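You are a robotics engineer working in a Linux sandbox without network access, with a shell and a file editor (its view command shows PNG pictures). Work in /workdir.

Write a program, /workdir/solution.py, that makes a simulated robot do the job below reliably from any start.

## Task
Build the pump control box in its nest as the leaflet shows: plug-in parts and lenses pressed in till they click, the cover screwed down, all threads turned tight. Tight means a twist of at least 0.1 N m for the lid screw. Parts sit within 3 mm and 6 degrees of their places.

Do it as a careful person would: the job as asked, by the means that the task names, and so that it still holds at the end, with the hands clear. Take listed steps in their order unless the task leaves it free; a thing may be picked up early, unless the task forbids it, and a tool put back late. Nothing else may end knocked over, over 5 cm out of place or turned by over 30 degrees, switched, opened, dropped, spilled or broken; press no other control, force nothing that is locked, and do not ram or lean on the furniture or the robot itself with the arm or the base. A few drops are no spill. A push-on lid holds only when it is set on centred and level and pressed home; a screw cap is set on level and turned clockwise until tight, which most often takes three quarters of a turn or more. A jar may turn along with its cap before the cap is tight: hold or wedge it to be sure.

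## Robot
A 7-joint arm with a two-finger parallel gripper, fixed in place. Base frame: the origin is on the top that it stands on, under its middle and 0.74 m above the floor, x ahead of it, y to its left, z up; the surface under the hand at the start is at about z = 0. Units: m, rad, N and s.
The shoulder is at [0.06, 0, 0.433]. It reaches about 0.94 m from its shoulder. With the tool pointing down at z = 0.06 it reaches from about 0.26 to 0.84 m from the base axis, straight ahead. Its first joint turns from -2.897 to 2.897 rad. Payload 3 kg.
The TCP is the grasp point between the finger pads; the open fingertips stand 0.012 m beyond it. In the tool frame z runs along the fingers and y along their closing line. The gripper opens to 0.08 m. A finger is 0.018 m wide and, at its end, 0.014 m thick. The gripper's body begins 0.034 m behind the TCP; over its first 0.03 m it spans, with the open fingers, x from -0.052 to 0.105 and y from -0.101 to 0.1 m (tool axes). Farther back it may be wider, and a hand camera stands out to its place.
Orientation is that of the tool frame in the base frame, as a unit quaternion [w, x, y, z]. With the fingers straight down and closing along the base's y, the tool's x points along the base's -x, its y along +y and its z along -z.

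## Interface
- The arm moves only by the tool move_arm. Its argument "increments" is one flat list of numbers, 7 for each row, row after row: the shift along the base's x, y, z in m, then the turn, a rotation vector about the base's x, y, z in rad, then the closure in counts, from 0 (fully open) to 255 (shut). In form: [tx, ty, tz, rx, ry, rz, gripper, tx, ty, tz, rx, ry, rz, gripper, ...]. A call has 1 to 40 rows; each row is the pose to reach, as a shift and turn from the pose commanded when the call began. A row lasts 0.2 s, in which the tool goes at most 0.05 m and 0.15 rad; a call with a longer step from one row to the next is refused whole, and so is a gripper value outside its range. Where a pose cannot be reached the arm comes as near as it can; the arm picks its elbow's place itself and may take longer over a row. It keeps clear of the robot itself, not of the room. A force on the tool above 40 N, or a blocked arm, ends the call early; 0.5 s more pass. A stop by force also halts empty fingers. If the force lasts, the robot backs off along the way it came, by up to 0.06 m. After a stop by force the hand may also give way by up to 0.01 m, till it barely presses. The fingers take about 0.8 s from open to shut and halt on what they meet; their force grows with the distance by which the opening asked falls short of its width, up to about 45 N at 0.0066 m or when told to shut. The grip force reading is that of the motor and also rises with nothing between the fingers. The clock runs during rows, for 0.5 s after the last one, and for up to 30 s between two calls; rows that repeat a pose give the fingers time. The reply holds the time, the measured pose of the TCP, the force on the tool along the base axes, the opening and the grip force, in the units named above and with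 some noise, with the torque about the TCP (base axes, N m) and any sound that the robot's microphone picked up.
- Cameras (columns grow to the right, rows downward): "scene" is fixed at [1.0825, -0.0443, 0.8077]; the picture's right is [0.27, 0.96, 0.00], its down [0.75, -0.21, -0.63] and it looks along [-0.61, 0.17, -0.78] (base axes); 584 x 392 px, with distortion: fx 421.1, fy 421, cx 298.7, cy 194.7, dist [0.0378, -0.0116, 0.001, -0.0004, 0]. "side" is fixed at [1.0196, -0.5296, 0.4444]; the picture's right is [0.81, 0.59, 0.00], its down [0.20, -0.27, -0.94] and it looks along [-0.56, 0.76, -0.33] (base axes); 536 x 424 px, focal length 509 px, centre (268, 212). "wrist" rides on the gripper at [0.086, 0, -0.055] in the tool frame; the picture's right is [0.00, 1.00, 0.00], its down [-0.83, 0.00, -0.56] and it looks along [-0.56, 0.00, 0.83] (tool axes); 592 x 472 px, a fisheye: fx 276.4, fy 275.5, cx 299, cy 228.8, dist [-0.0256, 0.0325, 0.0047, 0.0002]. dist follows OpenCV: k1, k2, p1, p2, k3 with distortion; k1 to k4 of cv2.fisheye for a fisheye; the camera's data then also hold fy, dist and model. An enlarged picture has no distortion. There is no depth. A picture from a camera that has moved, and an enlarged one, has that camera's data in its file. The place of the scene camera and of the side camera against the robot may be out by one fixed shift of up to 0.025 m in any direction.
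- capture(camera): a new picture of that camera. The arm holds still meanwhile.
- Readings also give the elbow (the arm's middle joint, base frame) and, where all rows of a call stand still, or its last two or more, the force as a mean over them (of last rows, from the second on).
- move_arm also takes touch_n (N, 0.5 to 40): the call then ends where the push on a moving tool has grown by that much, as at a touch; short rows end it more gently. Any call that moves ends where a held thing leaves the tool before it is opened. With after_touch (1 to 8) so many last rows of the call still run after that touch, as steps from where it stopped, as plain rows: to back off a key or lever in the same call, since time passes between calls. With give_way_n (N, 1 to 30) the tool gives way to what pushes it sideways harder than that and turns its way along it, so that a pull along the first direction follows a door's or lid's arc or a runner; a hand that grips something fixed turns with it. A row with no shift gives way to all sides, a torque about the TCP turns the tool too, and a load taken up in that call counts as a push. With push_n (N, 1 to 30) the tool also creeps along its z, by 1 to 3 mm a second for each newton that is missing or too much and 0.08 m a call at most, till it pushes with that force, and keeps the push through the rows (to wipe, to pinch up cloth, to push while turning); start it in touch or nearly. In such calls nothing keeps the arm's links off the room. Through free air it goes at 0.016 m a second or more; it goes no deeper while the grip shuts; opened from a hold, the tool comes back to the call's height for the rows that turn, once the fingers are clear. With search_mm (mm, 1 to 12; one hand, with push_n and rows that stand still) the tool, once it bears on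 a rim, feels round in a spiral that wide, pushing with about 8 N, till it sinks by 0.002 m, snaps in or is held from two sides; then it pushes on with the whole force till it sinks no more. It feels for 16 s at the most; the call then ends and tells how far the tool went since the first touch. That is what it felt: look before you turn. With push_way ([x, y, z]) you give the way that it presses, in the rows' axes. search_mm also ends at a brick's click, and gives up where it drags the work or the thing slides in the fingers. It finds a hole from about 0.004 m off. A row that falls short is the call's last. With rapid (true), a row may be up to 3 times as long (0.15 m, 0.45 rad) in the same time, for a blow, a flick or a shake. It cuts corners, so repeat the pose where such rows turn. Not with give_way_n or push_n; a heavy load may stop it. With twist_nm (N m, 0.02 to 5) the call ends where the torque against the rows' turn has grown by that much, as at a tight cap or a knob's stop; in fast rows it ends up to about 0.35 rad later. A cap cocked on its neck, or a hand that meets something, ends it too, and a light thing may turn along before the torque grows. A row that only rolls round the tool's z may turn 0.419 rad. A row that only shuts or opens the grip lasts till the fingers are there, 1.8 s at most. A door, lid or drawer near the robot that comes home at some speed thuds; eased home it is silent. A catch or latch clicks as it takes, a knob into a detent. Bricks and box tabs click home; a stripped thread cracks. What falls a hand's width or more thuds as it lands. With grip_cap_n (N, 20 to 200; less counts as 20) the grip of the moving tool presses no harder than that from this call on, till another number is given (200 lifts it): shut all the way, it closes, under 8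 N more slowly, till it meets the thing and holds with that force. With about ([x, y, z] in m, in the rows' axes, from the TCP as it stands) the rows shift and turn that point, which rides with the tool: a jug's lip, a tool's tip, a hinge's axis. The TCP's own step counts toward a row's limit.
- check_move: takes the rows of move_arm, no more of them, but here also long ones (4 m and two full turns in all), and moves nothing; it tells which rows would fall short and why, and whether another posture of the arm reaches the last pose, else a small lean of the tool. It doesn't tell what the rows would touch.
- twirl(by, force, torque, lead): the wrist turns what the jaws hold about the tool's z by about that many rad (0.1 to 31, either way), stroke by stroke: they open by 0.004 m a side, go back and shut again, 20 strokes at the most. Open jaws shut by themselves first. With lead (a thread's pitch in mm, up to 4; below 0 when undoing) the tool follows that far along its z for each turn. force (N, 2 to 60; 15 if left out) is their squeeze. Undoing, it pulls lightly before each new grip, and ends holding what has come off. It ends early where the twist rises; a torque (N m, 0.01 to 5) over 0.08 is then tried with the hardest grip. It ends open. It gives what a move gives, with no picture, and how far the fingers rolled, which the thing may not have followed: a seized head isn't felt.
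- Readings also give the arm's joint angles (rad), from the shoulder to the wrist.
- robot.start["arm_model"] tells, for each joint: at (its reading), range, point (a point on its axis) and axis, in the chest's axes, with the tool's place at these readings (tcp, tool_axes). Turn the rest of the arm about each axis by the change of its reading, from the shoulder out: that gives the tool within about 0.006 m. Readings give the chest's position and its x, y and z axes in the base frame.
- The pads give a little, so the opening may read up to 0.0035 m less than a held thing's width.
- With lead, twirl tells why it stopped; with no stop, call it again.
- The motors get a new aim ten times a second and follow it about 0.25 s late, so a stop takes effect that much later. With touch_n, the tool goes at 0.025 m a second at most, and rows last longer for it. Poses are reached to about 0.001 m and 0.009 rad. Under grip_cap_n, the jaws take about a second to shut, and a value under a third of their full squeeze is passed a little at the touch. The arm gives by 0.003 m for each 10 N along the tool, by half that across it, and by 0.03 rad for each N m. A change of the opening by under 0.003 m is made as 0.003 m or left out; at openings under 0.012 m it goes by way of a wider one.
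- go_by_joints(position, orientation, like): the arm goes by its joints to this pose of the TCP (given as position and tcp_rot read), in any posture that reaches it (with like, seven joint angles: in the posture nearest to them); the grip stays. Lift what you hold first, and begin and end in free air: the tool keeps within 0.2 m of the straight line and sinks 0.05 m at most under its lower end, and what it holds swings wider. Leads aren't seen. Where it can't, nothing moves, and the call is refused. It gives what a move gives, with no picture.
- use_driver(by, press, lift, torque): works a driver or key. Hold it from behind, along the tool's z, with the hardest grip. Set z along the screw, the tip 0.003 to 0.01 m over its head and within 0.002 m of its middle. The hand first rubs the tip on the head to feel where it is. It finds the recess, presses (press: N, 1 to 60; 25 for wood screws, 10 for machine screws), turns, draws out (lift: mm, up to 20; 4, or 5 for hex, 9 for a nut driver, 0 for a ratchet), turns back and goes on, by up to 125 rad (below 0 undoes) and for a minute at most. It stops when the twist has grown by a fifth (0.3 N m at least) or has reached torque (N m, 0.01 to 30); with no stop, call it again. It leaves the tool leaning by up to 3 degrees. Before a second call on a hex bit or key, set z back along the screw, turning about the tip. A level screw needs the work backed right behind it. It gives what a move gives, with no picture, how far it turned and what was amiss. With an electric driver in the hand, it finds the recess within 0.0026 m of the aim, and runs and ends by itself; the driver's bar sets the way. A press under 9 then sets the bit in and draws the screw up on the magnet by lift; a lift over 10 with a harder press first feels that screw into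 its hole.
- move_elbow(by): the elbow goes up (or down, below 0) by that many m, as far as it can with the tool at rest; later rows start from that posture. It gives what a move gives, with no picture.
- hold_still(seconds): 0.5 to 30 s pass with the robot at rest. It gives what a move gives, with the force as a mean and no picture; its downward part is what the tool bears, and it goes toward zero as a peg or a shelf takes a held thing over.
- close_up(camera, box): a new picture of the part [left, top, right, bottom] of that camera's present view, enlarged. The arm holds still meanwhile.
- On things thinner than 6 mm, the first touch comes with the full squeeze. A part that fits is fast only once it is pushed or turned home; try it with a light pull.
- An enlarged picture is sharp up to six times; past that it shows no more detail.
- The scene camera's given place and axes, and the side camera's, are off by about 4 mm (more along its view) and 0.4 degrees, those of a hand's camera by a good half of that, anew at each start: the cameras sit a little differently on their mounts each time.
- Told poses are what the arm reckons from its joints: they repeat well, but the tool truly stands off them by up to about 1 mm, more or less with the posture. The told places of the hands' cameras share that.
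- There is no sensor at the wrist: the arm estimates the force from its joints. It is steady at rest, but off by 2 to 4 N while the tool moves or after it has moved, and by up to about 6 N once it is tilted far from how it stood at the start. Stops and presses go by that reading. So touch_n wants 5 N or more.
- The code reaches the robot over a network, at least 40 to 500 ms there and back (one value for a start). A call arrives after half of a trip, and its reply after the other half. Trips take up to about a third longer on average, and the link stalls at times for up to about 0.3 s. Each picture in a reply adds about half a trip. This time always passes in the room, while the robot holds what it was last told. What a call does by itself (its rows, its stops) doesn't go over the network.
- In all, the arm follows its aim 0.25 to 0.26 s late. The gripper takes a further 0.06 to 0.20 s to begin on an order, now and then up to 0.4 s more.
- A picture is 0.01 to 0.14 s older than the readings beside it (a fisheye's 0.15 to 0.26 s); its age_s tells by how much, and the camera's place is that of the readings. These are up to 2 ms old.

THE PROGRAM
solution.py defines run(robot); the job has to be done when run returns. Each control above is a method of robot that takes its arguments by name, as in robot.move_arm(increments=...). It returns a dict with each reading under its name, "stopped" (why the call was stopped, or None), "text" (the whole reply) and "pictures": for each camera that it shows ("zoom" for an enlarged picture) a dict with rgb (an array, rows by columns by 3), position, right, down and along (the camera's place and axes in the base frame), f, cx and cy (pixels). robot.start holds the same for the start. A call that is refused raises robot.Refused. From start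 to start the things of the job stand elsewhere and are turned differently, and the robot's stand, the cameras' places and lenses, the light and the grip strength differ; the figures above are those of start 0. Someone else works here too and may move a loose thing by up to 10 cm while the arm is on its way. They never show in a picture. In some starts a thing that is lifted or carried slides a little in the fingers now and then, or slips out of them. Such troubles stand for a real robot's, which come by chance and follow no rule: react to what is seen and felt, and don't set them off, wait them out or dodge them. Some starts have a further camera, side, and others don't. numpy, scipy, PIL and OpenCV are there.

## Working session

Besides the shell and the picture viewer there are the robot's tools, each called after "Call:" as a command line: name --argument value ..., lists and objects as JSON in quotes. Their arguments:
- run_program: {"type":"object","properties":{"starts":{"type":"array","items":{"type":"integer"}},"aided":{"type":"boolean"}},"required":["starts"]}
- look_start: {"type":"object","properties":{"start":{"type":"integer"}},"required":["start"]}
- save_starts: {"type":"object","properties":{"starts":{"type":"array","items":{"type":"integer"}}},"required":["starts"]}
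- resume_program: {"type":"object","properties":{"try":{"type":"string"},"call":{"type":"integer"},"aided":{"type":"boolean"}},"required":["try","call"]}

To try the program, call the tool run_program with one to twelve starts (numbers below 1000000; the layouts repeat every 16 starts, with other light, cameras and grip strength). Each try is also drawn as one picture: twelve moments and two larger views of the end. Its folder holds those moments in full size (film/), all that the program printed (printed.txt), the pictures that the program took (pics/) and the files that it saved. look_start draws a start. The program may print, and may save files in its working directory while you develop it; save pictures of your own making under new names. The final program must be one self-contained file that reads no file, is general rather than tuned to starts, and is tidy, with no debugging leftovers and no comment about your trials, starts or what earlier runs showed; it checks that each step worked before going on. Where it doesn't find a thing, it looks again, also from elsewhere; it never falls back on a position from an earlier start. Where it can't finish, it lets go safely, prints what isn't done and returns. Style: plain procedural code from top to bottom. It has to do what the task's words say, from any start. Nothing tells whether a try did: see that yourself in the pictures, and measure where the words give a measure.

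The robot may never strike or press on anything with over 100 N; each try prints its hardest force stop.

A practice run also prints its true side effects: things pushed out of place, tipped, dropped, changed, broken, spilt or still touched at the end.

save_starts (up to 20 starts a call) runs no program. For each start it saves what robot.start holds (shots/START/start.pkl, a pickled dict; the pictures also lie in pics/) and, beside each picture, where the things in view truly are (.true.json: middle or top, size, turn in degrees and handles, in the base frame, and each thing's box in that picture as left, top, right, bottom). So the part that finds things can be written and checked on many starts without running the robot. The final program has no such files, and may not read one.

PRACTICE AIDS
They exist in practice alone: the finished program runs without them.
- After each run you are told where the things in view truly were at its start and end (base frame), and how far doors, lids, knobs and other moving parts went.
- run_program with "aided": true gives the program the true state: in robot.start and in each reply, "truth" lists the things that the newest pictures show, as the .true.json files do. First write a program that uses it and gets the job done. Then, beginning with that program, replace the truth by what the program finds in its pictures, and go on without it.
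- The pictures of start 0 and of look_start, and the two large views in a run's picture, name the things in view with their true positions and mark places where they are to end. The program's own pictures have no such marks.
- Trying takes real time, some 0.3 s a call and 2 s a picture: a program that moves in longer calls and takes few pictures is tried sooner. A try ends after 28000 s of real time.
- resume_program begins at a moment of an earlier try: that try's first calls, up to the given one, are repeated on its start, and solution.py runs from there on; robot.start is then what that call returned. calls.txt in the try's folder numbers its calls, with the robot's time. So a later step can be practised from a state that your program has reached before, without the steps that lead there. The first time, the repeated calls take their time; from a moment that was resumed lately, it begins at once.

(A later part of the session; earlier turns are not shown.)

```bash
cd /workdir && cat src/d_cam.py src/e_fit.py
```

```text
# ---------------------------------------------------------------- the hand camera

def nudge(x):
    """A small displacement: three shifts in mm, three turns in degrees."""
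    return frame(x[:3], rot(np.radians(x[3:6])))


def told_pose(picture):
    u, _, vt = np.linalg.svd(np.array([picture[axis] for axis in ("right", "down", "along")]).T)
    return frame(1000 * np.array(picture["position"]), u @ vt)


def view_of(picture):
    told = told_pose(picture)
    return SimpleNamespace(rgb=picture["rgb"], told=told, pose=told @ cell.eye, tool=cell.tool,
                           f=np.array([picture["f"], picture.get("fy", picture["f"])]),
                           centre=np.array([picture["cx"], picture["cy"]]),
                           fisheye=picture["dist"] if picture.get("model") == "fisheye" else None,
                           size=np.array(picture["rgb"].shape[1::-1]), gap=cell.gap, tints={},
                           soft=cv2.GaussianBlur(np.sqrt(picture["rgb"].astype(np.float32)), (0, 0), 0.8))


def project(view, points, pose=None):
    pose = view.pose if pose is None else pose
    p = (np.asarray(points, float) - pose[:3, 3]) @ pose[:3, :3]
    if view.fisheye is None:
        return p[..., :2] / np.maximum(p[..., 2:], 1.0) * view.f + view.centre
    r = norm(p[..., :2], axis=-1, keepdims=True) + 1e-9
    t = np.arctan2(r, p[..., 2:])
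    k = view.fisheye
    return p[..., :2] / r * t * (1 + k[0] * t ** 2 + k[1] * t ** 4 + k[2] * t ** 6 + k[3] * t ** 8) * view.f + view.centre


def steady():
    """Pictures are a little older than their readings, so the arm has to be at rest."""
    note(cell.robot.hold_still(seconds=0.5))


def capture():
    steady()
    return view_of(note(cell.robot.capture(camera="wrist"))["pictures"]["wrist"])


def enlarge(place, radius):
    """An enlarged picture of what lies within radius of a place."""
    steady()
    eye = cell.tool @ cell.mount @ cell.eye
    half = np.clip(cell.lens.f[0] * np.arctan(radius / norm(place - eye[:3, 3])), 36, 200)
    middle = np.clip(project(cell.lens, place, eye), half, cell.lens.size - half)
    box = [int(v) for v in (*(middle - half), *(middle + half))]
    return view_of(note(cell.robot.close_up(camera="wrist", box=box))["pictures"]["zoom"])


# ---------------------------------------------------------------- matching shapes to pictures

HUES = {"red": (3, 9), "orange": (23, 9), "yellow": (44, 11), "lemon": (62, 22), "green": (125, 22), "teal": (171, 12),
        "blue": (218, 22)}


def ramp(values, none, full):
    return np.clip((values - none) / (full - none), 0, 1)


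def tint(view, colour):
    """How surely each pixel has a colour, from 0 to 1."""
    if colour not in view.tints:
        balanced = (cv2.GaussianBlur(view.rgb.astype(float), (0, 0), 0.7) / cell.grey).astype(np.float32)
        hue, saturation, value = cv2.split(cv2.cvtColor(balanced, cv2.COLOR_RGB2HSV))
        if colour in HUES:
            middle, spread = HUES[colour]
            off = np.abs((hue - middle + 180) % 360 - 180)
            sure = ramp(saturation, 0.2, 0.45) * ramp(off, spread + 5, spread) * ramp(value, 8, 16)
        elif colour == "black":
            usual = cv2.medianBlur(cv2.resize(view.rgb[..., 1], (64, 64), interpolation=cv2.INTER_AREA), 31)
            sure = ramp(value / (cv2.resize(usual, view.size) + 1.0), 0.7, 0.45) * ramp(saturation * value, 30, 20)
        elif colour == "white":
            sure = ramp(value / np.percentile(value, 97), 0.5, 1.0) * ramp(saturation, 0.4, 0.25)
        else:
            sure = ramp(saturation, 0.4, 0.25)
        view.tints[colour] = sure.astype(np.float32)
    return view.tints[colour]


def sample(view, layer, points):
    """The values of a layer of a picture where points show."""
    spots = np.clip(project(view, points) + 0.5, 0, view.size - 1).astype(int)
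    return layer[spots[..., 1], spots[..., 0]]


def in_sight(view, points, others=()):
    """Which points lie in the picture with neither the hand nor other solids in front of them."""
    eye, spots = view.pose[:3, 3], project(view, points)
    seen = ((spots > 4) & (spots < view.size - 5)).all(1) & (unit(points - eye) @ view.pose[:3, 2] > 0.5)
    for solids, T in [*others, (hand_solids(view.gap), view.tool)]:
        seen &= ~blocked(solids, apply(inv(T), points), apply(inv(T), eye)).any(1)
    return seen


def outline(view, form, pose, others=()):
    """The edges of a shape that a view can show, as points in the shape's frame and in the picture."""
    eye = apply(inv(pose), view.pose[:3, 3])
    core, first, second, along = (form.edges[:, k:k + 3] for k in (0, 3, 6, 9))
    radius, owner = form.edges[:, 12], form.edges[:, 13]
    ray = unit(eye - core)
    a, b = (first * ray).sum(1), (second * ray).sum(1)
    crease = (a > 0) & (b > 0)
    out = unit(np.where(crease[:, None], first + second, abs(b)[:, None] * first + abs(a)[:, None] * second))
    points = core + radius[:, None] * out + 0.1 * ray * (owner < 0)[:, None]
    keep = np.flatnonzero((a * b < 0) | (crease & (radius < 2.5) & (np.minimum(a, b) > 0.1)))
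    rest = owner[:, None] != np.arange(len(form.solids))
    keep = keep[~(blocked(form.solids, points[keep], eye) & rest[keep]).any(1)]
    beside = points[keep] + 0.5 * out[keep]
    backed = (blocked(form.solids, beside - 300 * ray[keep], eye) & rest[keep])[:, :form.matched].any(1)
    outer = ~backed & (owner[keep] >= 0) & ~crease[keep]
    spots, ahead, aside = project(view, apply(pose, [points[keep], points[keep] + along[keep], beside]))
    across = unit(ahead - spots)[:, ::-1] * [1, -1]
    scale = view.f[0] / norm(points[keep] - eye, axis=1)
    weight = np.where(crease[keep], 0.3, 1.0) * np.clip(norm(ahead - spots, axis=1) / scale, 0.1, 1)
    seen = in_sight(view, apply(pose, points[keep]), others)
    across *= np.where((across * (aside - spots)).sum(1, keepdims=True) < 0, -1, 1)
    return SimpleNamespace(points=points[keep][seen], spots=spots[seen], across=across[seen], scale=scale[seen],
                           outer=outer[seen], weight=weight[seen] / max(weight.sum(), 1))


def trace(view, form, pose, reach, others=()):
    """Looks across each edge of a shape, reach mm to either side, for the edge in the picture."""
    edge = outline(view, form, pose, others)
    if len(edge.points) < 5:
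        return None
    span = max(2.0, reach * np.median(edge.scale))
    steps = np.arange(-np.ceil(span) - 2.5, np.ceil(span) + 2.6, 0.5)
    line = edge.spots[:, None] + steps[:, None] * edge.across[:, None]
    grids = [(line + aside * edge.across[:, None, ::-1] * [1, -1]).astype(np.float32) for aside in range(-2, 3)]
    light, colour = (np.mean([cv2.remap(layer, grid, None, cv2.INTER_LINEAR, borderMode=cv2.BORDER_REPLICATE)
                              for grid in grids], 0) for layer in (view.soft, tint(view, form.colour)))
    slope, steps = norm(light[:, 5:-3] - light[:, 3:-5], axis=2), steps[5:-5]
    left, middle, right = slope[:, :-2], slope[:, 1:-1], slope[:, 2:]
    peaks = middle * ((middle >= left) & (middle > right))
    leaves = ramp(colour[:, :-10] - colour[:, 10:], 0.1, 0.6) * edge.outer[:, None]
    best = np.arange(len(line)), (np.sqrt(peaks) * (0.15 + leaves) * np.exp(-(steps / span) ** 2)).argmax(1)
    offset = steps[best[1]] + 0.25 * (left - right)[best] / np.minimum((left - 2 * middle + right)[best], -1e-3)
    strength = ramp(peaks[best], 0.1, 0.3)
    close = np.exp(-(offset / np.maximum(1.0, (0.35 + form.radius / 200) * edge.scale)) ** 2)
    return SimpleNamespace(view=view, points=edge.points, spots=edge.spots + offset[:, None] * edge.across,
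                           across=edge.across / edge.scale[:, None],
                           weight=edge.weight * strength * (1 + min(reach, 3) * leaves[best]),
                           shown=edge.weight.sum(), support=edge.weight @ (strength * close) / edge.weight.sum())


def signs_agree(view, form, pose, others):
    """How well the picture has a shape's colours where they belong, from 0 to 1."""
    agree = 1.0
    for colour, points in form.signs:
        points = apply(pose, points)
        points = points[in_sight(view, points, others)]
        if len(points) > 2:
            agree *= ramp(sample(view, tint(view, colour), points).mean(), -0.1, 0.25)
    return agree


def fit(views, form, pose, slack, reaches, others=(), axes=np.eye(3), eye_slack=np.zeros(6)):
    """Moves a shape till its edges lie on those in the pictures.

    slack tells how far each of the six ways of a nudge is expected to go, along the given axes;
    eye_slack does the same for the camera on its mount.
    """
    pivot = frame(apply(pose, form.middle), axes)
    slack, x = np.r_[slack, eye_slack], np.zeros(12)
    free = np.flatnonzero(slack)

    def moved(x):
        return pivot @ nudge(x[:6] * slack[:6]) @ inv(pivot) @ pose, cell.eye @ nudge(x[6:] * slack[6:])

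    def misses(x):
        T, eye = moved(x)
        return np.concatenate([((project(t.view, apply(T, t.points), t.view.told @ eye) - t.spots) * t.across).sum(1)
                               for t in traces])

    for reach in reaches:
        for view in views:
            view.pose = view.told @ moved(x)[1]
        traces = [t for t in (trace(view, form, moved(x)[0], reach, others) for view in views) if t]
        if not traces:
            return SimpleNamespace(pose=pose, eye=cell.eye, support=0.0, shown=0.0)
        miss = misses(x)
        slopes = np.array([misses(x + 0.01 * np.eye(12)[k]) - miss for k in free]).T / 0.01
        trust, step = 1500 * np.concatenate([t.weight for t in traces]), np.zeros(len(free))
        for _ in range(6):
            weight = trust / (1 + ((miss + slopes @ step) / (0.35 * reach)) ** 2)
            step = -np.linalg.solve(slopes.T * weight @ slopes + np.eye(len(free)), slopes.T @ (weight * miss) + x[free])
        x[free] += step
    pose, eye = moved(x)
    return SimpleNamespace(pose=pose, eye=eye, shown=np.mean([t.shown for t in traces]),
                           support=np.mean([t.support * signs_agree(t.view, form, pose, others) for t in traces]))


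def ground(view, spots, height):
    """Where the rays through pixels meet a level plane."""
    flat = (np.asarray(spots, float) - view.centre) / view.f
    if view.fisheye is None:
        rays = np.concatenate([flat, np.ones_like(flat[..., :1])], -1)
    else:
        angles = np.linspace(0, 1.5, 300)
        bent = angles * (1 + sum(k * angles ** (2 * i + 2) for i, k in enumerate(view.fisheye)))
        angle = np.interp(norm(flat, axis=-1, keepdims=True), bent, angles)
        rays = np.concatenate([unit(flat) * np.sin(angle), np.cos(angle)], -1)
    rays = rays @ view.pose[:3, :3].T
    return view.pose[:3, 3] + rays * (height - view.pose[2, 3]) / np.minimum(rays[..., 2:], -0.05)


def edge_maps(view, corner, zoom, size):
    """For eight directions, how well an edge runs near each pixel of a rescaled cut-out."""
    soft = cv2.GaussianBlur(view.soft, (0, 0), 0.6 / zoom)
    cut = cv2.warpAffine(soft, np.c_[zoom * np.eye(2), -zoom * corner], (size, size), borderMode=cv2.BORDER_REPLICATE)
    dx, dy = cv2.Sobel(cut, cv2.CV_32F, 1, 0) / 8, cv2.Sobel(cut, cv2.CV_32F, 0, 1) / 8
    full = np.sqrt((dx ** 2 + dy ** 2).sum(2)) + 1e-6
    maps = []
    for angle in np.arange(8) * np.pi / 8:
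        part = norm(dx * np.cos(angle) + dy * np.sin(angle), axis=2)
        sharp = part - 0.8 * cv2.blur(part, (9, 9))
        edge = np.clip(sharp / 0.3, 0, 1) * (part / full) ** 6
        maps.append(cv2.GaussianBlur(cv2.dilate(edge.astype(np.float32), np.ones((3, 3))), (0, 0), 1.0))
    return np.array(maps)


def rater(view, form, middle, radius, grain):
    """A function that rates, to about grain mm, how well a view shows a shape at a pose plus each of some shifts."""
    zoom = norm(middle - view.pose[:3, 3]) / view.f[0] / grain
    size = 2 * (int(1.5 * radius / grain) + 80)
    corner = project(view, middle) - size / 2 / zoom
    maps = edge_maps(view, corner, zoom, size)

    def rate(pose, shifts):
        edge = outline(view, form, pose)
        some = slice(None, None, 1 + len(edge.points) // 90)
        spots = project(view, apply(pose, edge.points[some]) + shifts[:, None])
        cells = np.clip((spots - corner) * zoom + 0.5, 0, size - 1).astype(int)
        way = np.round(heading(edge.across[some].T) * 8 / np.pi).astype(int) % 8
        score = maps[way, cells[..., 1], cells[..., 0]] @ edge.weight[some] * some.step
        for colour, points in form.signs:
            points = apply(pose, points[::1 + len(points) // 40]) + shifts[:, None]
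            score += 0.4 * sample(view, tint(view, colour), points).mean(1)
        return score

    return rate


def merit(result):
    return result.support * min(result.shown, 0.7)


def match(view, form, place, radius, rests, others):
    """The best pose of a shape that rests, in one of the given ways, within radius of a place."""
    grain = form.radius / 36
    rate = rater(view, form, place + apply(rests[0], form.middle)[2] * Z, radius, grain)
    steps = np.arange(-radius, radius + grain, 2 * grain)
    shifts = np.array([(x, y, 0) for x in steps for y in steps if np.hypot(x, y) < radius + 2 * grain])
    found = []
    for rest in rests:
        poses = [at(*place, yaw) @ rest
                 for yaw in np.arange(0, (form.repeat if abs(rest[2, 2]) > 0.9 else 2 * np.pi) + 0.01, np.radians(5))]
        table = np.array([rate(pose, shifts) for pose in poses])
        scores = table.max(1)
        peaks = scores * (scores >= np.maximum(np.roll(scores, 1), np.roll(scores, -1)))
        found += [fit([view], form, shifted(poses[k], shifts[table[k].argmax()]), (9, 9, 0, 0, 0, 9),
                      grain * np.array([6, 4, 3, 2, 1, 1]), others) for k in np.argsort(-peaks)[:4]]
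    return max(found, key=merit)


def attitudes(form):
    """The rotations that a shape may have after a fall, evenly spread."""
    spacing = 0.33 if form.repeat else 0.2
    return [rot(tilt * toward(way)) @ rot(spin * Z) for tilt in np.arange(0, form.most_tilt, spacing * 0.95)
            for way in np.linspace(0, 2 * np.pi, 1 + int(2 * np.pi * np.sin(tilt) / spacing), endpoint=False)
            for spin in np.arange(0, form.repeat + 0.01 - spacing / 2 * bool(form.repeat), spacing)]


def match_in_space(views, form, middle, others):
    """The best poses of a shape, tilted anyhow, whose middle is near a place that several views show."""
    grain, reach = form.radius / 16, form.radius / 2
    fine, count = (grain, 9) if form.repeat else (0.6 * grain, 11)
    rates = [rater(view, form, middle, reach, fine) for view in views]
    shifts = np.array([shift for shift in itertools.product(np.linspace(-reach, reach, count), repeat=3) if norm(shift) < 1.1 * reach])
    poses = [frame(middle - R @ form.middle, R) for R in attitudes(form)]
    table = np.array([sum(rate(pose, shifts) for rate in rates) for pose in poses])
    found = [fit(views, form, shifted(poses[k], shifts[table[k].argmax()]), (9,) * 6, grain * np.array([3, 2, 1.5, 1]), others)
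             for k in np.argsort(-table.max(1))[:14]]
    return [fit(views, form, result.pose, (9,) * 6, grain * np.array([1.5, 1, 0.7, 0.5, 0.5]), others)
            for result in sorted(found, key=merit)[-5:]]
```

```bash
cd /workdir && cat src/f_world.py
```

```text
# ---------------------------------------------------------------- what lies where

KINDS = ["cover", "base", "leaflet", "board", "driver", "strip", "relay", "module", "motor plug", "mains plug",
         "fuse", "fuse", "grommet", "grommet", "grommet", "capacitor", "sensor plug",
         "green lens", "red lens", "screw", "screw"]
LATTICE, FINE_LATTICE = (np.array(list(itertools.product(np.linspace(-1, 1, n), repeat=3))) for n in (5, 13))


def new_thing(number, kind):
    """sure: it was last seen at its pose; doubt: how poor that look was; loose: it stands free;
    fallen: it may lie anyhow; done: it is built in; stood: the poses from which it was taken off the bench;
    spoilt: the tool poses from which taking it went wrong; seats: the poses that it has if it drops into a free seat;
    voids: the places where it was felt for in vain."""
    return SimpleNamespace(number=number, kind=kind, form=SHAPES[kind], pose=None, doubt=np.inf, sure=False,
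                           loose=kind not in ("base", "strip", "driver", "leaflet"), fallen=False, done=False,
                           stood=[], spoilt=[], seats=[], voids=[])


def things(kind):
    return [thing for thing in cell.things if thing.kind == kind]


def is_small(thing):
    return thing.form.radius < 50


def middle_of(thing):
    return apply(thing.pose, thing.form.middle)


def lose(thing):
    thing.sure, thing.fallen = False, True


def posture(pose):
    """0 for a thing that stands upright, 1 for one that lies, 2 for one on its head."""
    return int(round(1 - pose[2, 2]))


def lowest(thing, pose):
    return apply(pose, thing.form.skin)[:, 2].min()


def toppling(thing, pose):
    """The least turn that makes a thing rest flat, as a rotation vector."""
    up = pose[2, :3]
    rests = [np.r_[np.copysign(rest[2, :2], up[:2]) if thing.form.repeat else norm(rest[2, :2]) * unit(up[:2]), rest[2, 2]]
             for rest in thing.form.rests]
    return swing(pose[:3, :3] @ max(rests, key=lambda rest: rest @ up), Z)


def laid_flat(thing, pose, floor=0.0):
    pose = turned(apply(pose, thing.form.middle), rot(toppling(thing, pose))) @ pose
    return shifted(pose, (floor - lowest(thing, pose)) * Z)


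def is_perched(thing):
    return norm(toppling(thing, thing.pose)) > 0.005


def obstacles(*skipped):
    """The solids and poses of all that stands about."""
    return [(STAND, np.eye(4))] + [(thing.form.solids, thing.pose) for thing in cell.things
                                   if thing.pose is not None and thing not in (cell.held, *skipped)]


def screens(view, thing):
    """All that may hide a thing in a view."""
    held = [(cell.held.form.solids, view.tool @ cell.grip)] if cell.held not in (None, thing) else []
    doubted = [other for other in cell.things if not other.sure]
    return obstacles(thing, *doubted) + held


def is_sharp(view, form, place):
    """Whether a shape at that place is within a view, and large enough there to be told."""
    ray = place - view.pose[:3, 3]
    return in_sight(view, place[None])[0] and form.radius * view.f[0] / norm(ray) > 26


def on_bench(place):
    x, y, _ = apply(inv(cell.base.pose), place) if cell.base.sure else (0, 0, 0)
    return -640 < x < 560 and -290 < y < 380 and norm(place[:2]) < 1050


def note_pose(thing, pose, view):
    """Takes a measured pose over, unless a nearer or steeper look has told the same."""
    ray = apply(pose, thing.form.middle) - view.pose[:3, 3]
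    doubt = norm(ray) ** 3 / ray[2] ** 2
    if not thing.sure or doubt < 1.3 * thing.doubt or norm(pose[:3, 3] - thing.pose[:3, 3]) > max(3, doubt / 100):
        thing.pose, thing.doubt = pose, doubt
    thing.sure = True


def recheck(view, thing):
    """Measures a thing anew. Gives whether it is still there, or None if the view can't tell."""
    if not is_sharp(view, thing.form, middle_of(thing)):
        return None
    others = screens(view, thing)
    result = fit([view], thing.form, thing.pose, (4, 4, 0, 0, 0, 4), (4, 3, 2, 1, 0.6, 0.6), others)
    if result.shown < 0.5:
        return None
    if result.support < 0.6 and is_small(thing):
        place = middle_of(thing) * [1, 1, 0]
        result = match(view, thing.form, place, 10, [shifted(thing.pose, -place)], others)
    if result.support < 0.5:
        return None if result.shown < 0.7 else False
    note_pose(thing, result.pose, view)
    return True


def unexplained(view, thing):
    """The pixels that have a thing's colour and belong to nothing that is known."""
    mask = (tint(view, thing.form.signs[0][0]) > 0.5).astype(np.uint8)
    if thing.form.colour == "grey":
        mask &= cv2.morphologyEx(view.soft[..., 1], cv2.MORPH_GRADIENT, np.ones((3, 3))) > 0.6
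    known = [(STAND, np.eye(4)), (hand_solids(view.gap), view.tool)]
    for other in cell.things:
        if other.sure:
            floor = thing.fallen and not is_small(other) and other.form.colour != thing.form.colour
            known.append((other.form.solids[int(floor):], view.tool @ cell.grip if other is cell.held else other.pose))
    for solids, T in known:
        for solid in solids:
            corners = apply(T, solid[:3] + (solid[3:6] + 2) * LATTICE)
            corners = corners[unit(corners - view.pose[:3, 3]) @ view.pose[:3, 2] > 0.15]
            if len(corners) > 2:
                cv2.fillConvexPoly(mask, cv2.convexHull(project(view, corners).astype(np.int32)), 0)
    return mask


def floor_under(view, spot, rise):
    """The place on the highest floor over which a pixel shows something, rise mm above it."""
    places = [ground(view, spot, rise) - rise * Z]
    for host in cell.things:
        if host.sure and host.kind in ("base", "board", "cover", "strip") and host is not cell.held:
            floor = host.form.solids[0]
            place = ground(view, spot, host.pose[2, 3] + floor[2] + floor[5] + rise) - rise * Z
            if (np.abs(apply(inv(host.pose), place) - floor[:3]) < floor[3:6])[:2].all():
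                places.append(place)
    return max(places, key=lambda place: place[2])


def rests_of(thing):
    """The ways in which a thing may rest. A screw does not stand on its tip."""
    return thing.form.rests[thing.kind == "screw":] if thing.fallen else thing.form.rests[:1]


def patches(view, thing):
    """The places where a view shows a patch of a thing's colour and size."""
    form = thing.form
    rise = np.mean([apply(rest, form.middle)[2] for rest in rests_of(thing)])
    scale = view.f[0] / (1.2 * (view.pose[2, 3] - rise))
    if form.radius * scale < 20:
        return []
    bridge = np.ones((int(form.gaps / 2 * scale) * 2 + 1,) * 2)
    _, _, sizes, spots = cv2.connectedComponentsWithStats(cv2.morphologyEx(unexplained(view, thing), cv2.MORPH_CLOSE, bridge))
    places = []
    for area, spot in zip(sizes[1:, cv2.CC_STAT_AREA], spots[1:]):
        place = floor_under(view, spot, rise) if thing.fallen else ground(view, spot, rise) - rise * Z
        area = area * (norm(place + rise * Z - view.pose[:3, 3]) / view.f[0]) ** 2
        if form.patch < area < 12 * form.radius ** 2 and on_bench(place) and is_sharp(view, form, place + rise * Z):
            places.append(place)
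    return places


def collides(thing, pose):
    """Whether the body of a thing at that pose would be inside something that is known to be there."""
    solid = thing.form.solids[thing.form.handle]
    points = apply(pose, solid[:3] + 0.7 * solid[3:6] * LATTICE)
    return lowest(thing, pose) < -3 or any((depth_in(other.form.solids, apply(inv(other.pose), points)) < 0).mean() > 0.05
                                           for other in cell.things if other.sure and other not in (thing, cell.held))


def seek(view, thing):
    """Looks for a thing among the patches of a view that nothing else explains."""
    form, others, found = thing.form, screens(view, thing), []
    for place in patches(view, thing):
        if thing.sure and norm(place - thing.pose[:3, 3]) > 130:
            continue
        result = match(view, form, place, 6 + form.radius * (0.8 if thing.fallen else 0.5), rests_of(thing), others)
        signed = in_sight(view, apply(result.pose, form.signs[-1][1]), others).mean() > 0.5
        clear = not (is_small(thing) and collides(thing, result.pose))
        if signed and clear and result.shown > 0.5 and result.support > (0.68 if thing.sure else 0.58):
            found.append(result)
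    if found:
        thing.sure = False
        note_pose(thing, max(found, key=lambda result: result.support).pose, view)
        if thing.kind == "strip":
            for part, x in zip(things("green lens") + things("red lens") + things("screw"), (0, 45, 90, 135)):
                part.pose, part.sure, part.loose = thing.pose @ at(x, 0, 4), True, False


def scan(view):
    """Checks the loose things that a view shows, and looks in it for those that are missing or have moved."""
    open_cases = []
    for thing in cell.things:
        if thing is not cell.held and (thing.loose or not thing.sure):
            there = recheck(view, thing) if thing.sure else False
            thing.sure = there is not False
            if there is False or (there is None and is_small(thing)):
                open_cases.append(thing)
    for thing in sorted(open_cases, key=lambda thing: thing.sure):
        if thing.fallen or thing.kind not in ("green lens", "red lens", "screw"):
            seek(view, thing)


def standing_out(view, thing, place, alone):
    """How surely each pixel has a thing's colour and differs from what is usual round it.

    Where the thing is taken to lie alone, all that is longer than it is left out.
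    """
    def shrunk(layer):
        return cv2.resize(layer, None, fx=zoom, fy=zoom, interpolation=cv2.INTER_AREA)

    zoom = 8 * norm(place - view.pose[:3, 3]) / (view.f[0] * thing.form.radius)
    sure = tint(view, thing.form.colour)
    if is_small(thing):
        usual = np.sqrt(cv2.resize(cv2.medianBlur(shrunk(view.rgb), 41), view.size).astype(np.float32))
        sure = sure * ramp(norm(view.soft - usual, axis=2), 0.5, 1.5).astype(np.float32)
    if alone:
        offsets = np.stack(np.meshgrid(*[np.arange(-14, 15)] * 2), -1)
        rods = [(abs(offsets @ toward(angle)[:2]) < 0.6) & (norm(offsets, axis=2) < 14.5) for angle in np.arange(12) * np.pi / 12]
        longer = np.max([cv2.morphologyEx(shrunk(sure), cv2.MORPH_OPEN, rod.astype(np.uint8)) for rod in rods], 0)
        sure = sure * ramp(cv2.resize(cv2.dilate(longer, np.ones((3, 3))), view.size), 0.7, 0.2)
    return sure


def is_borne(thing, points, reach):
    """Whether any of the points is within reach of the bench, or of something else that a thing can lie on."""
    return min(points[:, 2].min(), room_round(points, np.zeros(len(points)), [thing, *things("leaflet")])) < reach


def lumps(views, thing, place, alone):
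    """Where, near a place, several views agree on a lump of a thing's colour, the largest first."""
    step, radius = 3.0 if is_small(thing) else 8.0, thing.form.radius
    steps = step * np.arange(-34, 35)
    grid = np.stack(np.meshgrid(place[0] + steps, place[1] + steps, np.arange(2, 100, step), indexing="ij"), -1)
    signs = np.array([sample(view, standing_out(view, thing, place, alone), grid) for view in views])
    likely = signs.sum(0) > 1
    seen = np.array([in_sight(view, grid[likely], screens(view, thing)) for view in views])
    solid = np.zeros(likely.shape)
    solid[likely] = ((seen * signs[:, likely]).sum(0) / np.maximum(seen.sum(0), 2.5)) ** 4
    found = []
    for _ in range(6):
        mass = uniform_filter(solid, int(radius / step) + 1, mode="constant")
        near = norm(grid - grid.reshape(-1, 3)[mass.argmax()], axis=-1) < radius
        if step ** 3 * solid[near].sum() > 0.05 * thing.form.size.prod():
            found.append(solid[near] @ grid[near] / solid[near].sum())
        solid[near] = 0
    return [lump for lump in found if is_borne(thing, lump[None], radius)][:3]


def make_out(views, thing, place):
    """Finds from several views how a fallen thing lies near a place, be it flat or perched on something."""
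    def is_likely(result):
        borne = result.support > 0.75 or is_borne(thing, apply(result.pose, form.skin), 4)
        void = any(norm(apply(result.pose, form.middle) - spot) < 8 for spot in thing.voids)
        return borne and result.support > (0.7 if void else 0.55) and result.shown > 0.35 and not collides(thing, result.pose)

    form, others = thing.form, screens(views[0], thing)
    seeds = [lumps(views, thing, place, alone) for alone in (False, True)] + [[place + 30 * Z] * (not is_small(thing))]
    seeds = [middle_of(thing)] * thing.sure + [seed for rank in range(3) for some in seeds for seed in some[rank:rank + 1]]
    found = list(filter(is_likely, (fit(views, form, pose, (4,) * 6, (3, 2, 1, 0.6, 0.6), others)
                                    for pose in (thing.pose, *thing.seats))))
    for number, seed in enumerate(seeds):
        if all(norm(seed - tried) > 0.3 * form.radius for tried in seeds[:number]):
            found += filter(is_likely, match_in_space(views, form, seed, others))
        if any(result.support > 0.72 and result.shown > 0.6 for result in found):
            break
    thing.sure = bool(found)
    if found:
        best = max(found, key=merit)
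        floor, tilt = lowest(thing, best.pose), norm(toppling(thing, best.pose))
        flat = fit(views, form, laid_flat(thing, best.pose, floor * (floor > 3)), (4, 4, floor > 3, 0, 0, 4), (2, 1, 0.6, 0.6), others)
        is_flat = tilt * form.radius < 3 or flat.support > best.support - 0.05
        thing.pose, thing.doubt = flat.pose if is_flat else best.pose, 100
```

```bash
cd /workdir && cat src/g_plan.py
```

```text
# ---------------------------------------------------------------- room and reach

def balls_along(profile, half_width):
    """Balls (x, y, z, radius) on a profile of (x, height over the TCP), drawn out along the tool's y."""
    corners = np.array(profile, float)
    line = np.unique(np.vstack([np.linspace(a, b, 2 + int(norm(b - a) / 12)) for a, b in zip(corners, corners[1:])]), axis=0)
    return [(x, y, -height, 2.5) for x, height in line for y in np.linspace(-half_width, half_width, int(half_width / 4.5))]


BODY = np.array([*balls_along([(-30, 100), (-30, 60), (-21, 44), (-13, 35), (13, 35), (21, 44), (30, 60), (30, 100)], 102),
                 *balls_along([(-53, 85), (-53, 44), (-28, 44)], 18),
                 *balls_along([(30, 75), (80, 47), (107, 63.5), (116, 87)], 20), (0, 0, -150, 62), (0, 0, -215, 62)])
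FINGER = np.array([(x, share * np.interp(height, (6.3, 22.7), (14, 25.5)), -height, 0) for x in np.linspace(-9, 9, 5)
                   for height in (-12, -7, -1, 6, 10, 14, 18, 23, 29) for share in (0, 0.5, 1)])
HOVER = 55
PITCHES = np.radians([0, 10, -10, 20, -20, 28, -28, 34, -34, 45, 56])


def room_round(points, radii, skipped):
    """The least distance, up to 30 mm, between balls and what stands about."""
    least = 30.0
    for solids, T in obstacles(*skipped):
        local = apply(inv(T), points)
        low, high = (solids[:, :3] - solids[:, 3:6]).min(0), (solids[:, :3] + solids[:, 3:6]).max(0)
        near = np.maximum(low - local, local - high).max(1) < radii + least
        if near.any():
            least = min(least, (depth_in(solids, local[near]) - radii[near]).min())
    return least


def hand_room(tool, opening, *skipped):
    finger = FINGER + [0, opening / 2, 0, 0]
    balls = np.r_[BODY, finger, finger * [1, -1, 1, 1]]
    points = apply(tool, balls[:, :3])
    over_bench = (points[:, 2] - balls[:, 3]).min()
    return min(room_round(points, balls[:, 3], skipped), 3 * over_bench)


def load_room(thing, pose):
    return room_round(apply(pose, thing.form.skin), np.zeros(len(thing.form.skin)), [thing])


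def strain(tool):
    """Below zero where the arm takes a tool pose with ease, its elbow up."""
    turn = wrist_roll(tool)[0]
    flange = backed(tool, 207)[:3, 3] - cell.shoulder
    out = toward(heading(flange))
    outward, aside = np.arcsin(tool[:3, 2] @ out), np.arcsin(tool[:3, 2] @ np.cross(Z, out))
    far, high = norm(flange[:2]) - 88 * np.cos(outward), flange[2] - 88 * np.sin(outward)
    span = np.hypot(far, high)
    forearm = np.arctan2(far, -high) - np.arccos(min((392.8 ** 2 + span ** 2 - 326.7 ** 2) / (2 * 392.8 * span), 1))
    bend = forearm - outward - 0.212
    return max((span - 706) / 200, (226 - span) / 100, -1.85 - turn, turn - 3.4, -0.48 - bend,
               abs(aside) - 0.3 - 1.2 * max(bend, 0))


def route_to(goal):
    """The corners of the lowest way to a tool pose that is clear, for the hand and for what it holds."""
    def room(tool):
        load = load_room(cell.held, tool @ cell.grip) if cell.held else 30
        return min(hand_room(tool, max(cell.gap, cell.opening)), load)

    def lifted(tool, height):
        return shifted(tool, max(height - tool[2, 3], 0) * Z)

    start = cell.aim
    ease = max(0.05, strain(start), strain(goal)) + 0.01
    half = glide(start, goal, 10)
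    half = half[len(half) // 2]
    detours = [[], *([shifted(half, out * toward(bearing(half[:3, 3])))] for out in (60, -60, 150))]
    exits = [start, shifted(start, 40 * toward(bearing(start[:3, 3])))]
    for need in (min(15, room(start) - 1.5, room(goal) - 1.5), 3):
        for height, first, detour in itertools.product(range(60, 401, 20), exits, detours):
            corners = [first, *(lifted(T, height) for T in (first, *detour, goal)), goal]
            corners = [B for A, B in zip([start] + corners, corners) if apart(A, B) > 0.01]
            poses = [T for A, B in zip([start] + corners, corners) for T in glide(A, B, 18)]
            if all(strain(T) < ease for T in poses) and all(room(T) > need for T in poses[2::4] + poses):
                return corners
    raise Setback("there is no clear way for the hand")


def travel(goal, opening=None):
    if opening is not None:
        cell.opening = opening
    for stuck in (False, True):
        if stuck or abs(cell.joints[2]) > 1.5 or abs(cell.joints[4]) > 2:
            untangle()
        move(*route_to(goal), goal, step=30 if cell.held else 45)
        raise_elbow()
        if apart(cell.tool, goal) > 4:
            move(goal, goal)
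        if apart(cell.tool, goal) < 4:
            return
    raise Setback("the arm does not reach its pose")


def look_at(place, height, facing):
    """Brings the camera to see a place from above, looking about toward facing. Gives whether it could."""
    ring = place + 60 * np.array([toward(angle) for angle in range(6)])
    options = []
    for turn, slant in itertools.product(np.arange(-1.6, 3.3, 0.4), (0.36, 0.6, 0.15)):
        yaw = bearing(place) + turn
        tool = hand(place * [1, 1, 0] + (86 - slant * (height + 55 - place[2])) * toward(yaw) + height * Z, yaw)
        if strain(tool) < 0 and hand_room(tool, cell.opening) > 15:
            eye = (tool @ cell.mount)[:3, 3]
            hidden = np.any([blocked(solids, apply(inv(T), ring), apply(inv(T), eye)).any(1)
                             for solids, T in obstacles() if solids[:, 2].max() > 90], 0)
            cost = abs(wrap(yaw - facing)) + 3 * abs(slant - 0.36) + 3 * hidden.mean() + 5 * max(strain(tool) + 0.15, 0)
            options.append((cost, len(options), tool))
    if options:
        travel(min(options)[2])
    return bool(options)


# ---------------------------------------------------------------- choosing a grip

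def pad_middle(height, pitch):
    """How far toward the hand from its tip a pitched pad has its middle, at a height over that tip."""
    slope = abs(np.sin(pitch)) + 1e-6
    return np.sign(pitch) * (height * slope + (np.clip(-height / slope, -9, 9) + 9) / 2) / np.cos(pitch)


def closing_lines(thing):
    """The directions in which the fingers can shut on a thing: each with the width, and the points that the pads may touch."""
    form, up = thing.form, thing.pose[2, :3]
    solid = form.solids[form.handle]
    widths = form.size if is_small(thing) else 2 * solid[3:6]
    lines = [(side * axis, widths[k], form.middle * axis + (solid[:3] + solid[3:6] * FINE_LATTICE) * (1 - axis))
             for k, axis in enumerate(np.eye(3)) for side in (-1, 1)]
    if not form.repeat:
        spine = solid[:3] + solid[5] * FINE_LATTICE * Z
        lines[:4] = [(toward(heading(up) + turn), widths[0], spine) for turn in np.arange(24) * np.pi / 12]
    return [line for line in lines if abs(up @ line[0]) < 0.72 and line[1] < 60]


def grips_for(thing, askew):
    """The ways to take a thing, the best first. Askew, the pads turn it square to themselves as they shut."""
    errors = itertools.product((0, 0.25, -0.25, 0.5, -0.5, 0.7, -0.7), (0, 0.18, -0.18, 0.35, -0.35))
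    shifts = ([(aside, *error) for error in errors for aside in ((0, -8, 8) if any(error) else (-6, 6, -9, 9, -12, 12))] if askew
              else [(aside, 0, 0) for aside in (0, -4, 4, -8, 8)])
    roll_now, rough, grips = wrist_roll(cell.tool)[0], askew or (is_small(thing) and is_perched(thing)), []
    for line, width, face in closing_lines(thing):
        line = thing.pose[:3, :3] @ line
        slope = turned(middle_of(thing), rot(swing(line * [1, 1, 0], line)))
        pose, yaw = inv(slope) @ thing.pose, heading(line) - np.pi / 2
        face, upright = apply(pose, face), posture(pose) == 0
        top, floor, length = face[:, 2].max(), lowest(thing, pose), np.ptp(face @ toward(yaw))
        depths = thing.form.overlaps if upright else np.unique(np.minimum((20, 14, 9, 5), top - floor))[::-1]
        for pitch, depth in itertools.product(PITCHES, depths):
            corner = 9 * abs(np.sin(pitch))
            tips = max(top - depth, floor + 1.5 + corner)
            held = face[face[:, 2] > tips - corner * (not upright) + 0.3]
            if len(held) == 0:
                continue
            touch = held.mean(0)
            for aside, skew, tilt in shifts:
                if (abs(aside) > 0.31 * length + 4.5 * (not upright) + 6 * (askew and not skew) or width * abs(np.tan(skew)) > length
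                        or (tilt and top - tips < 5 + width / 2 * abs(tilt))):
                    continue
                place = touch + (aside - pad_middle(touch[2] - tips, pitch)) * toward(yaw)
                square = backed(hand([*place[:2], tips], yaw, pitch), 12)
                cost = (3 * abs(pitch) + 3 * abs(skew) + 6 * abs(tilt) + 4 * abs(line[2]) + (depths[0] - depth) / 8
                        + abs(aside) / 5 + width / 8)
                tool = slope @ turned(touch, rot(skew * Z) @ rot(tilt * square[:3, 0])) @ square
                if strain(tool) < 0:
                    cost += (8 * max(strain(tool) + 0.08, 0) + 0.15 * abs(wrist_roll(tool)[0] - roll_now)
                             + sum(2 / (1 + apart(tool, other) / 10) for other in thing.spoilt))
                    grips.append(SimpleNamespace(cost=cost, tool=tool, width=width, depth=depth, hold=inv(square) @ pose,
                                                 span=width + length * abs(skew) + depth * abs(tilt), rough=rough, room={}))
    return sorted(grips, key=lambda grip: grip.cost)


def seatings(thing, grip, host, seats):
    """The ways to put a thing into one of its seats. A screw may be let go a little short of it."""
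    if grip.rough or -grip.hold[2, 2] < np.cos(thing.form.lean):
        return []
    shorts = (0, 4, 8) if thing.kind == "screw" else (0,)
    return [SimpleNamespace(cost=short + 10 * rank, host=host, seat=seat, place=seat @ at(0, 0, 0, turn), short=short)
            for rank, seat in enumerate(seats) for short in shorts
            for turn in np.arange(0, 6.2, thing.form.repeat or np.pi / 12)]


def free_spots(thing):
    """Free places on the bench in front of the nest: first those that are near, new to the thing, and roomy for a leaning hand."""
    def cost(spot):
        cramped = hand_room(hand(spot + 27 * Z, bearing(spot), -0.6), 45, thing) < 10
        used = sum(norm(spot[:2] - pose[:2, 3]) < 45 for pose in thing.stood)
        return norm(spot - thing.pose[:3, 3]) + 300 * (cramped + used)

    spots = apply(cell.base.pose, [(x, y, 0) for x in range(-250, 351, 40) for y in (-150, -195, -240)])
    return sorted((spot for spot in spots if 350 < norm((spot - cell.shoulder)[:2]) < 580
                   and room_round(spot[None] + 10 * Z, np.array([thing.form.radius]), [thing]) > 20), key=cost)


def stagings(thing, hold, spots, wanted):
    """The ways to set a thing down in the wanted posture, at best handy for the next grip.

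    It may be let go on an edge, a spare angle short of that posture, and then tips into it.
    """
    if not is_small(thing):
        return [SimpleNamespace(cost=0, host=None, place=thing.stood[-1], short=0)]
    axis, options = hold[:3, 2 if abs(hold[1, 2]) < 0.7 else 0], []
    for quarter, spare in itertools.product(range(4), (0, 0.1, 0.2, 0.4, 0.6)):
        level = wrap(quarter * np.pi / 2 - np.arctan2(axis[0], axis[2]))
        rest, pitch = hand(np.zeros(3), 0, level) @ hold, level - spare * np.sign(level)
        foot = abs(rest[0, :3]) @ (thing.form.size - 3) / (abs(rest[2, :3]) @ thing.form.size)
        if abs(pitch) > 1.1 or posture(rest) != wanted or spare > min(0.55 * foot, 0.6 if wanted else 0.2):
            continue
        for turn in np.arange(-2, 5) * np.pi / 4:
            pose = hand(np.zeros(3), turn, pitch) @ hold
            pose = shifted(pose, -apply(pose, thing.form.middle) * [1, 1, 0] - lowest(thing, pose) * Z)
            handy = (True, toward(-turn) @ rest[:3, 2] > 0.9, abs(np.sin(turn)) < 0.1)[wanted]
            options += [SimpleNamespace(cost=rank + 30 * spare + 30 * (not handy), host=None, short=0,
                                        place=at(*spot, bearing(spot)) @ pose) for rank, spot in enumerate(spots[:6])]
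    return options


def release_width(width):
    return max(width + 3.3, 12.5)


def end_pose(way, hold, lift=0.0):
    """The tool pose that holds a thing lift mm over its place."""
    place = way.place if way.host is None else way.host.pose @ way.place
    return shifted(place, lift * Z) @ inv(hold)


def best_way(thing, grip, ways, need):
    """Of the ways to put a thing, the cheapest that is within reach and leaves the fingers room to open."""
    ends = [(way, end_pose(way, grip.hold, way.short)) for way in ways]
    turn = wrist_roll(grip.tool)[0]
    for way, tool in sorted(ends, key=lambda end: end[0].cost + abs(wrist_roll(end[1])[0] - turn)):
        if strain(tool) < 0 and all(hand_room(T, release_width(grip.width), thing) > need for T in
                                    (tool, backed(tool, 12), backed(tool, 30), backed(tool, HOVER), shifted(tool, 25 * Z))):
            return way
    return None


def has_room(thing, grip, need):
    """Whether the open fingers can come down round a thing, and lift it, with need mm to spare."""
    if need not in grip.room:
        grip.room[need] = (
            all(hand_room(backed(grip.tool, back), grip.span + 2 * need + 4, thing) > need for back in (0, 12, 30, HOVER))
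            and all(load_room(thing, backed(grip.tool, back) @ grip.hold) > 1 for back in (20, 38, HOVER))
            and strain(backed(grip.tool, HOVER)) < 0)
    return grip.room[need]


def choose_grip(thing, host, seats):
    """A grip with room for the fingers, and where it takes the thing: to a seat if it can, else to a handier place."""
    spots, now = free_spots(thing), posture(thing.pose)
    postures = [wanted for wanted in (now - 1, now, now + 1) if (thing.kind == "screw") <= wanted <= 2 and is_small(thing)]
    for askew in (False, True) if is_small(thing) else (False,):
        grips = grips_for(thing, askew)
        for wanted, need in itertools.product((None, *postures), (4, 2, 0.6)):
            useful = (grip for grip in grips if wanted is not None or seatings(thing, grip, host, seats))
            for grip in itertools.islice((grip for grip in useful if has_room(thing, grip, max(need, 1.5))), 300):
                ways = seatings(thing, grip, host, seats) if wanted is None else stagings(thing, grip.hold, spots, wanted)
                way = best_way(thing, grip, ways, need)
                if way:
                    grip.opening = grip.span + 2 * max(need, 1.5) + 4
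                    return grip, way
    return None, None
```

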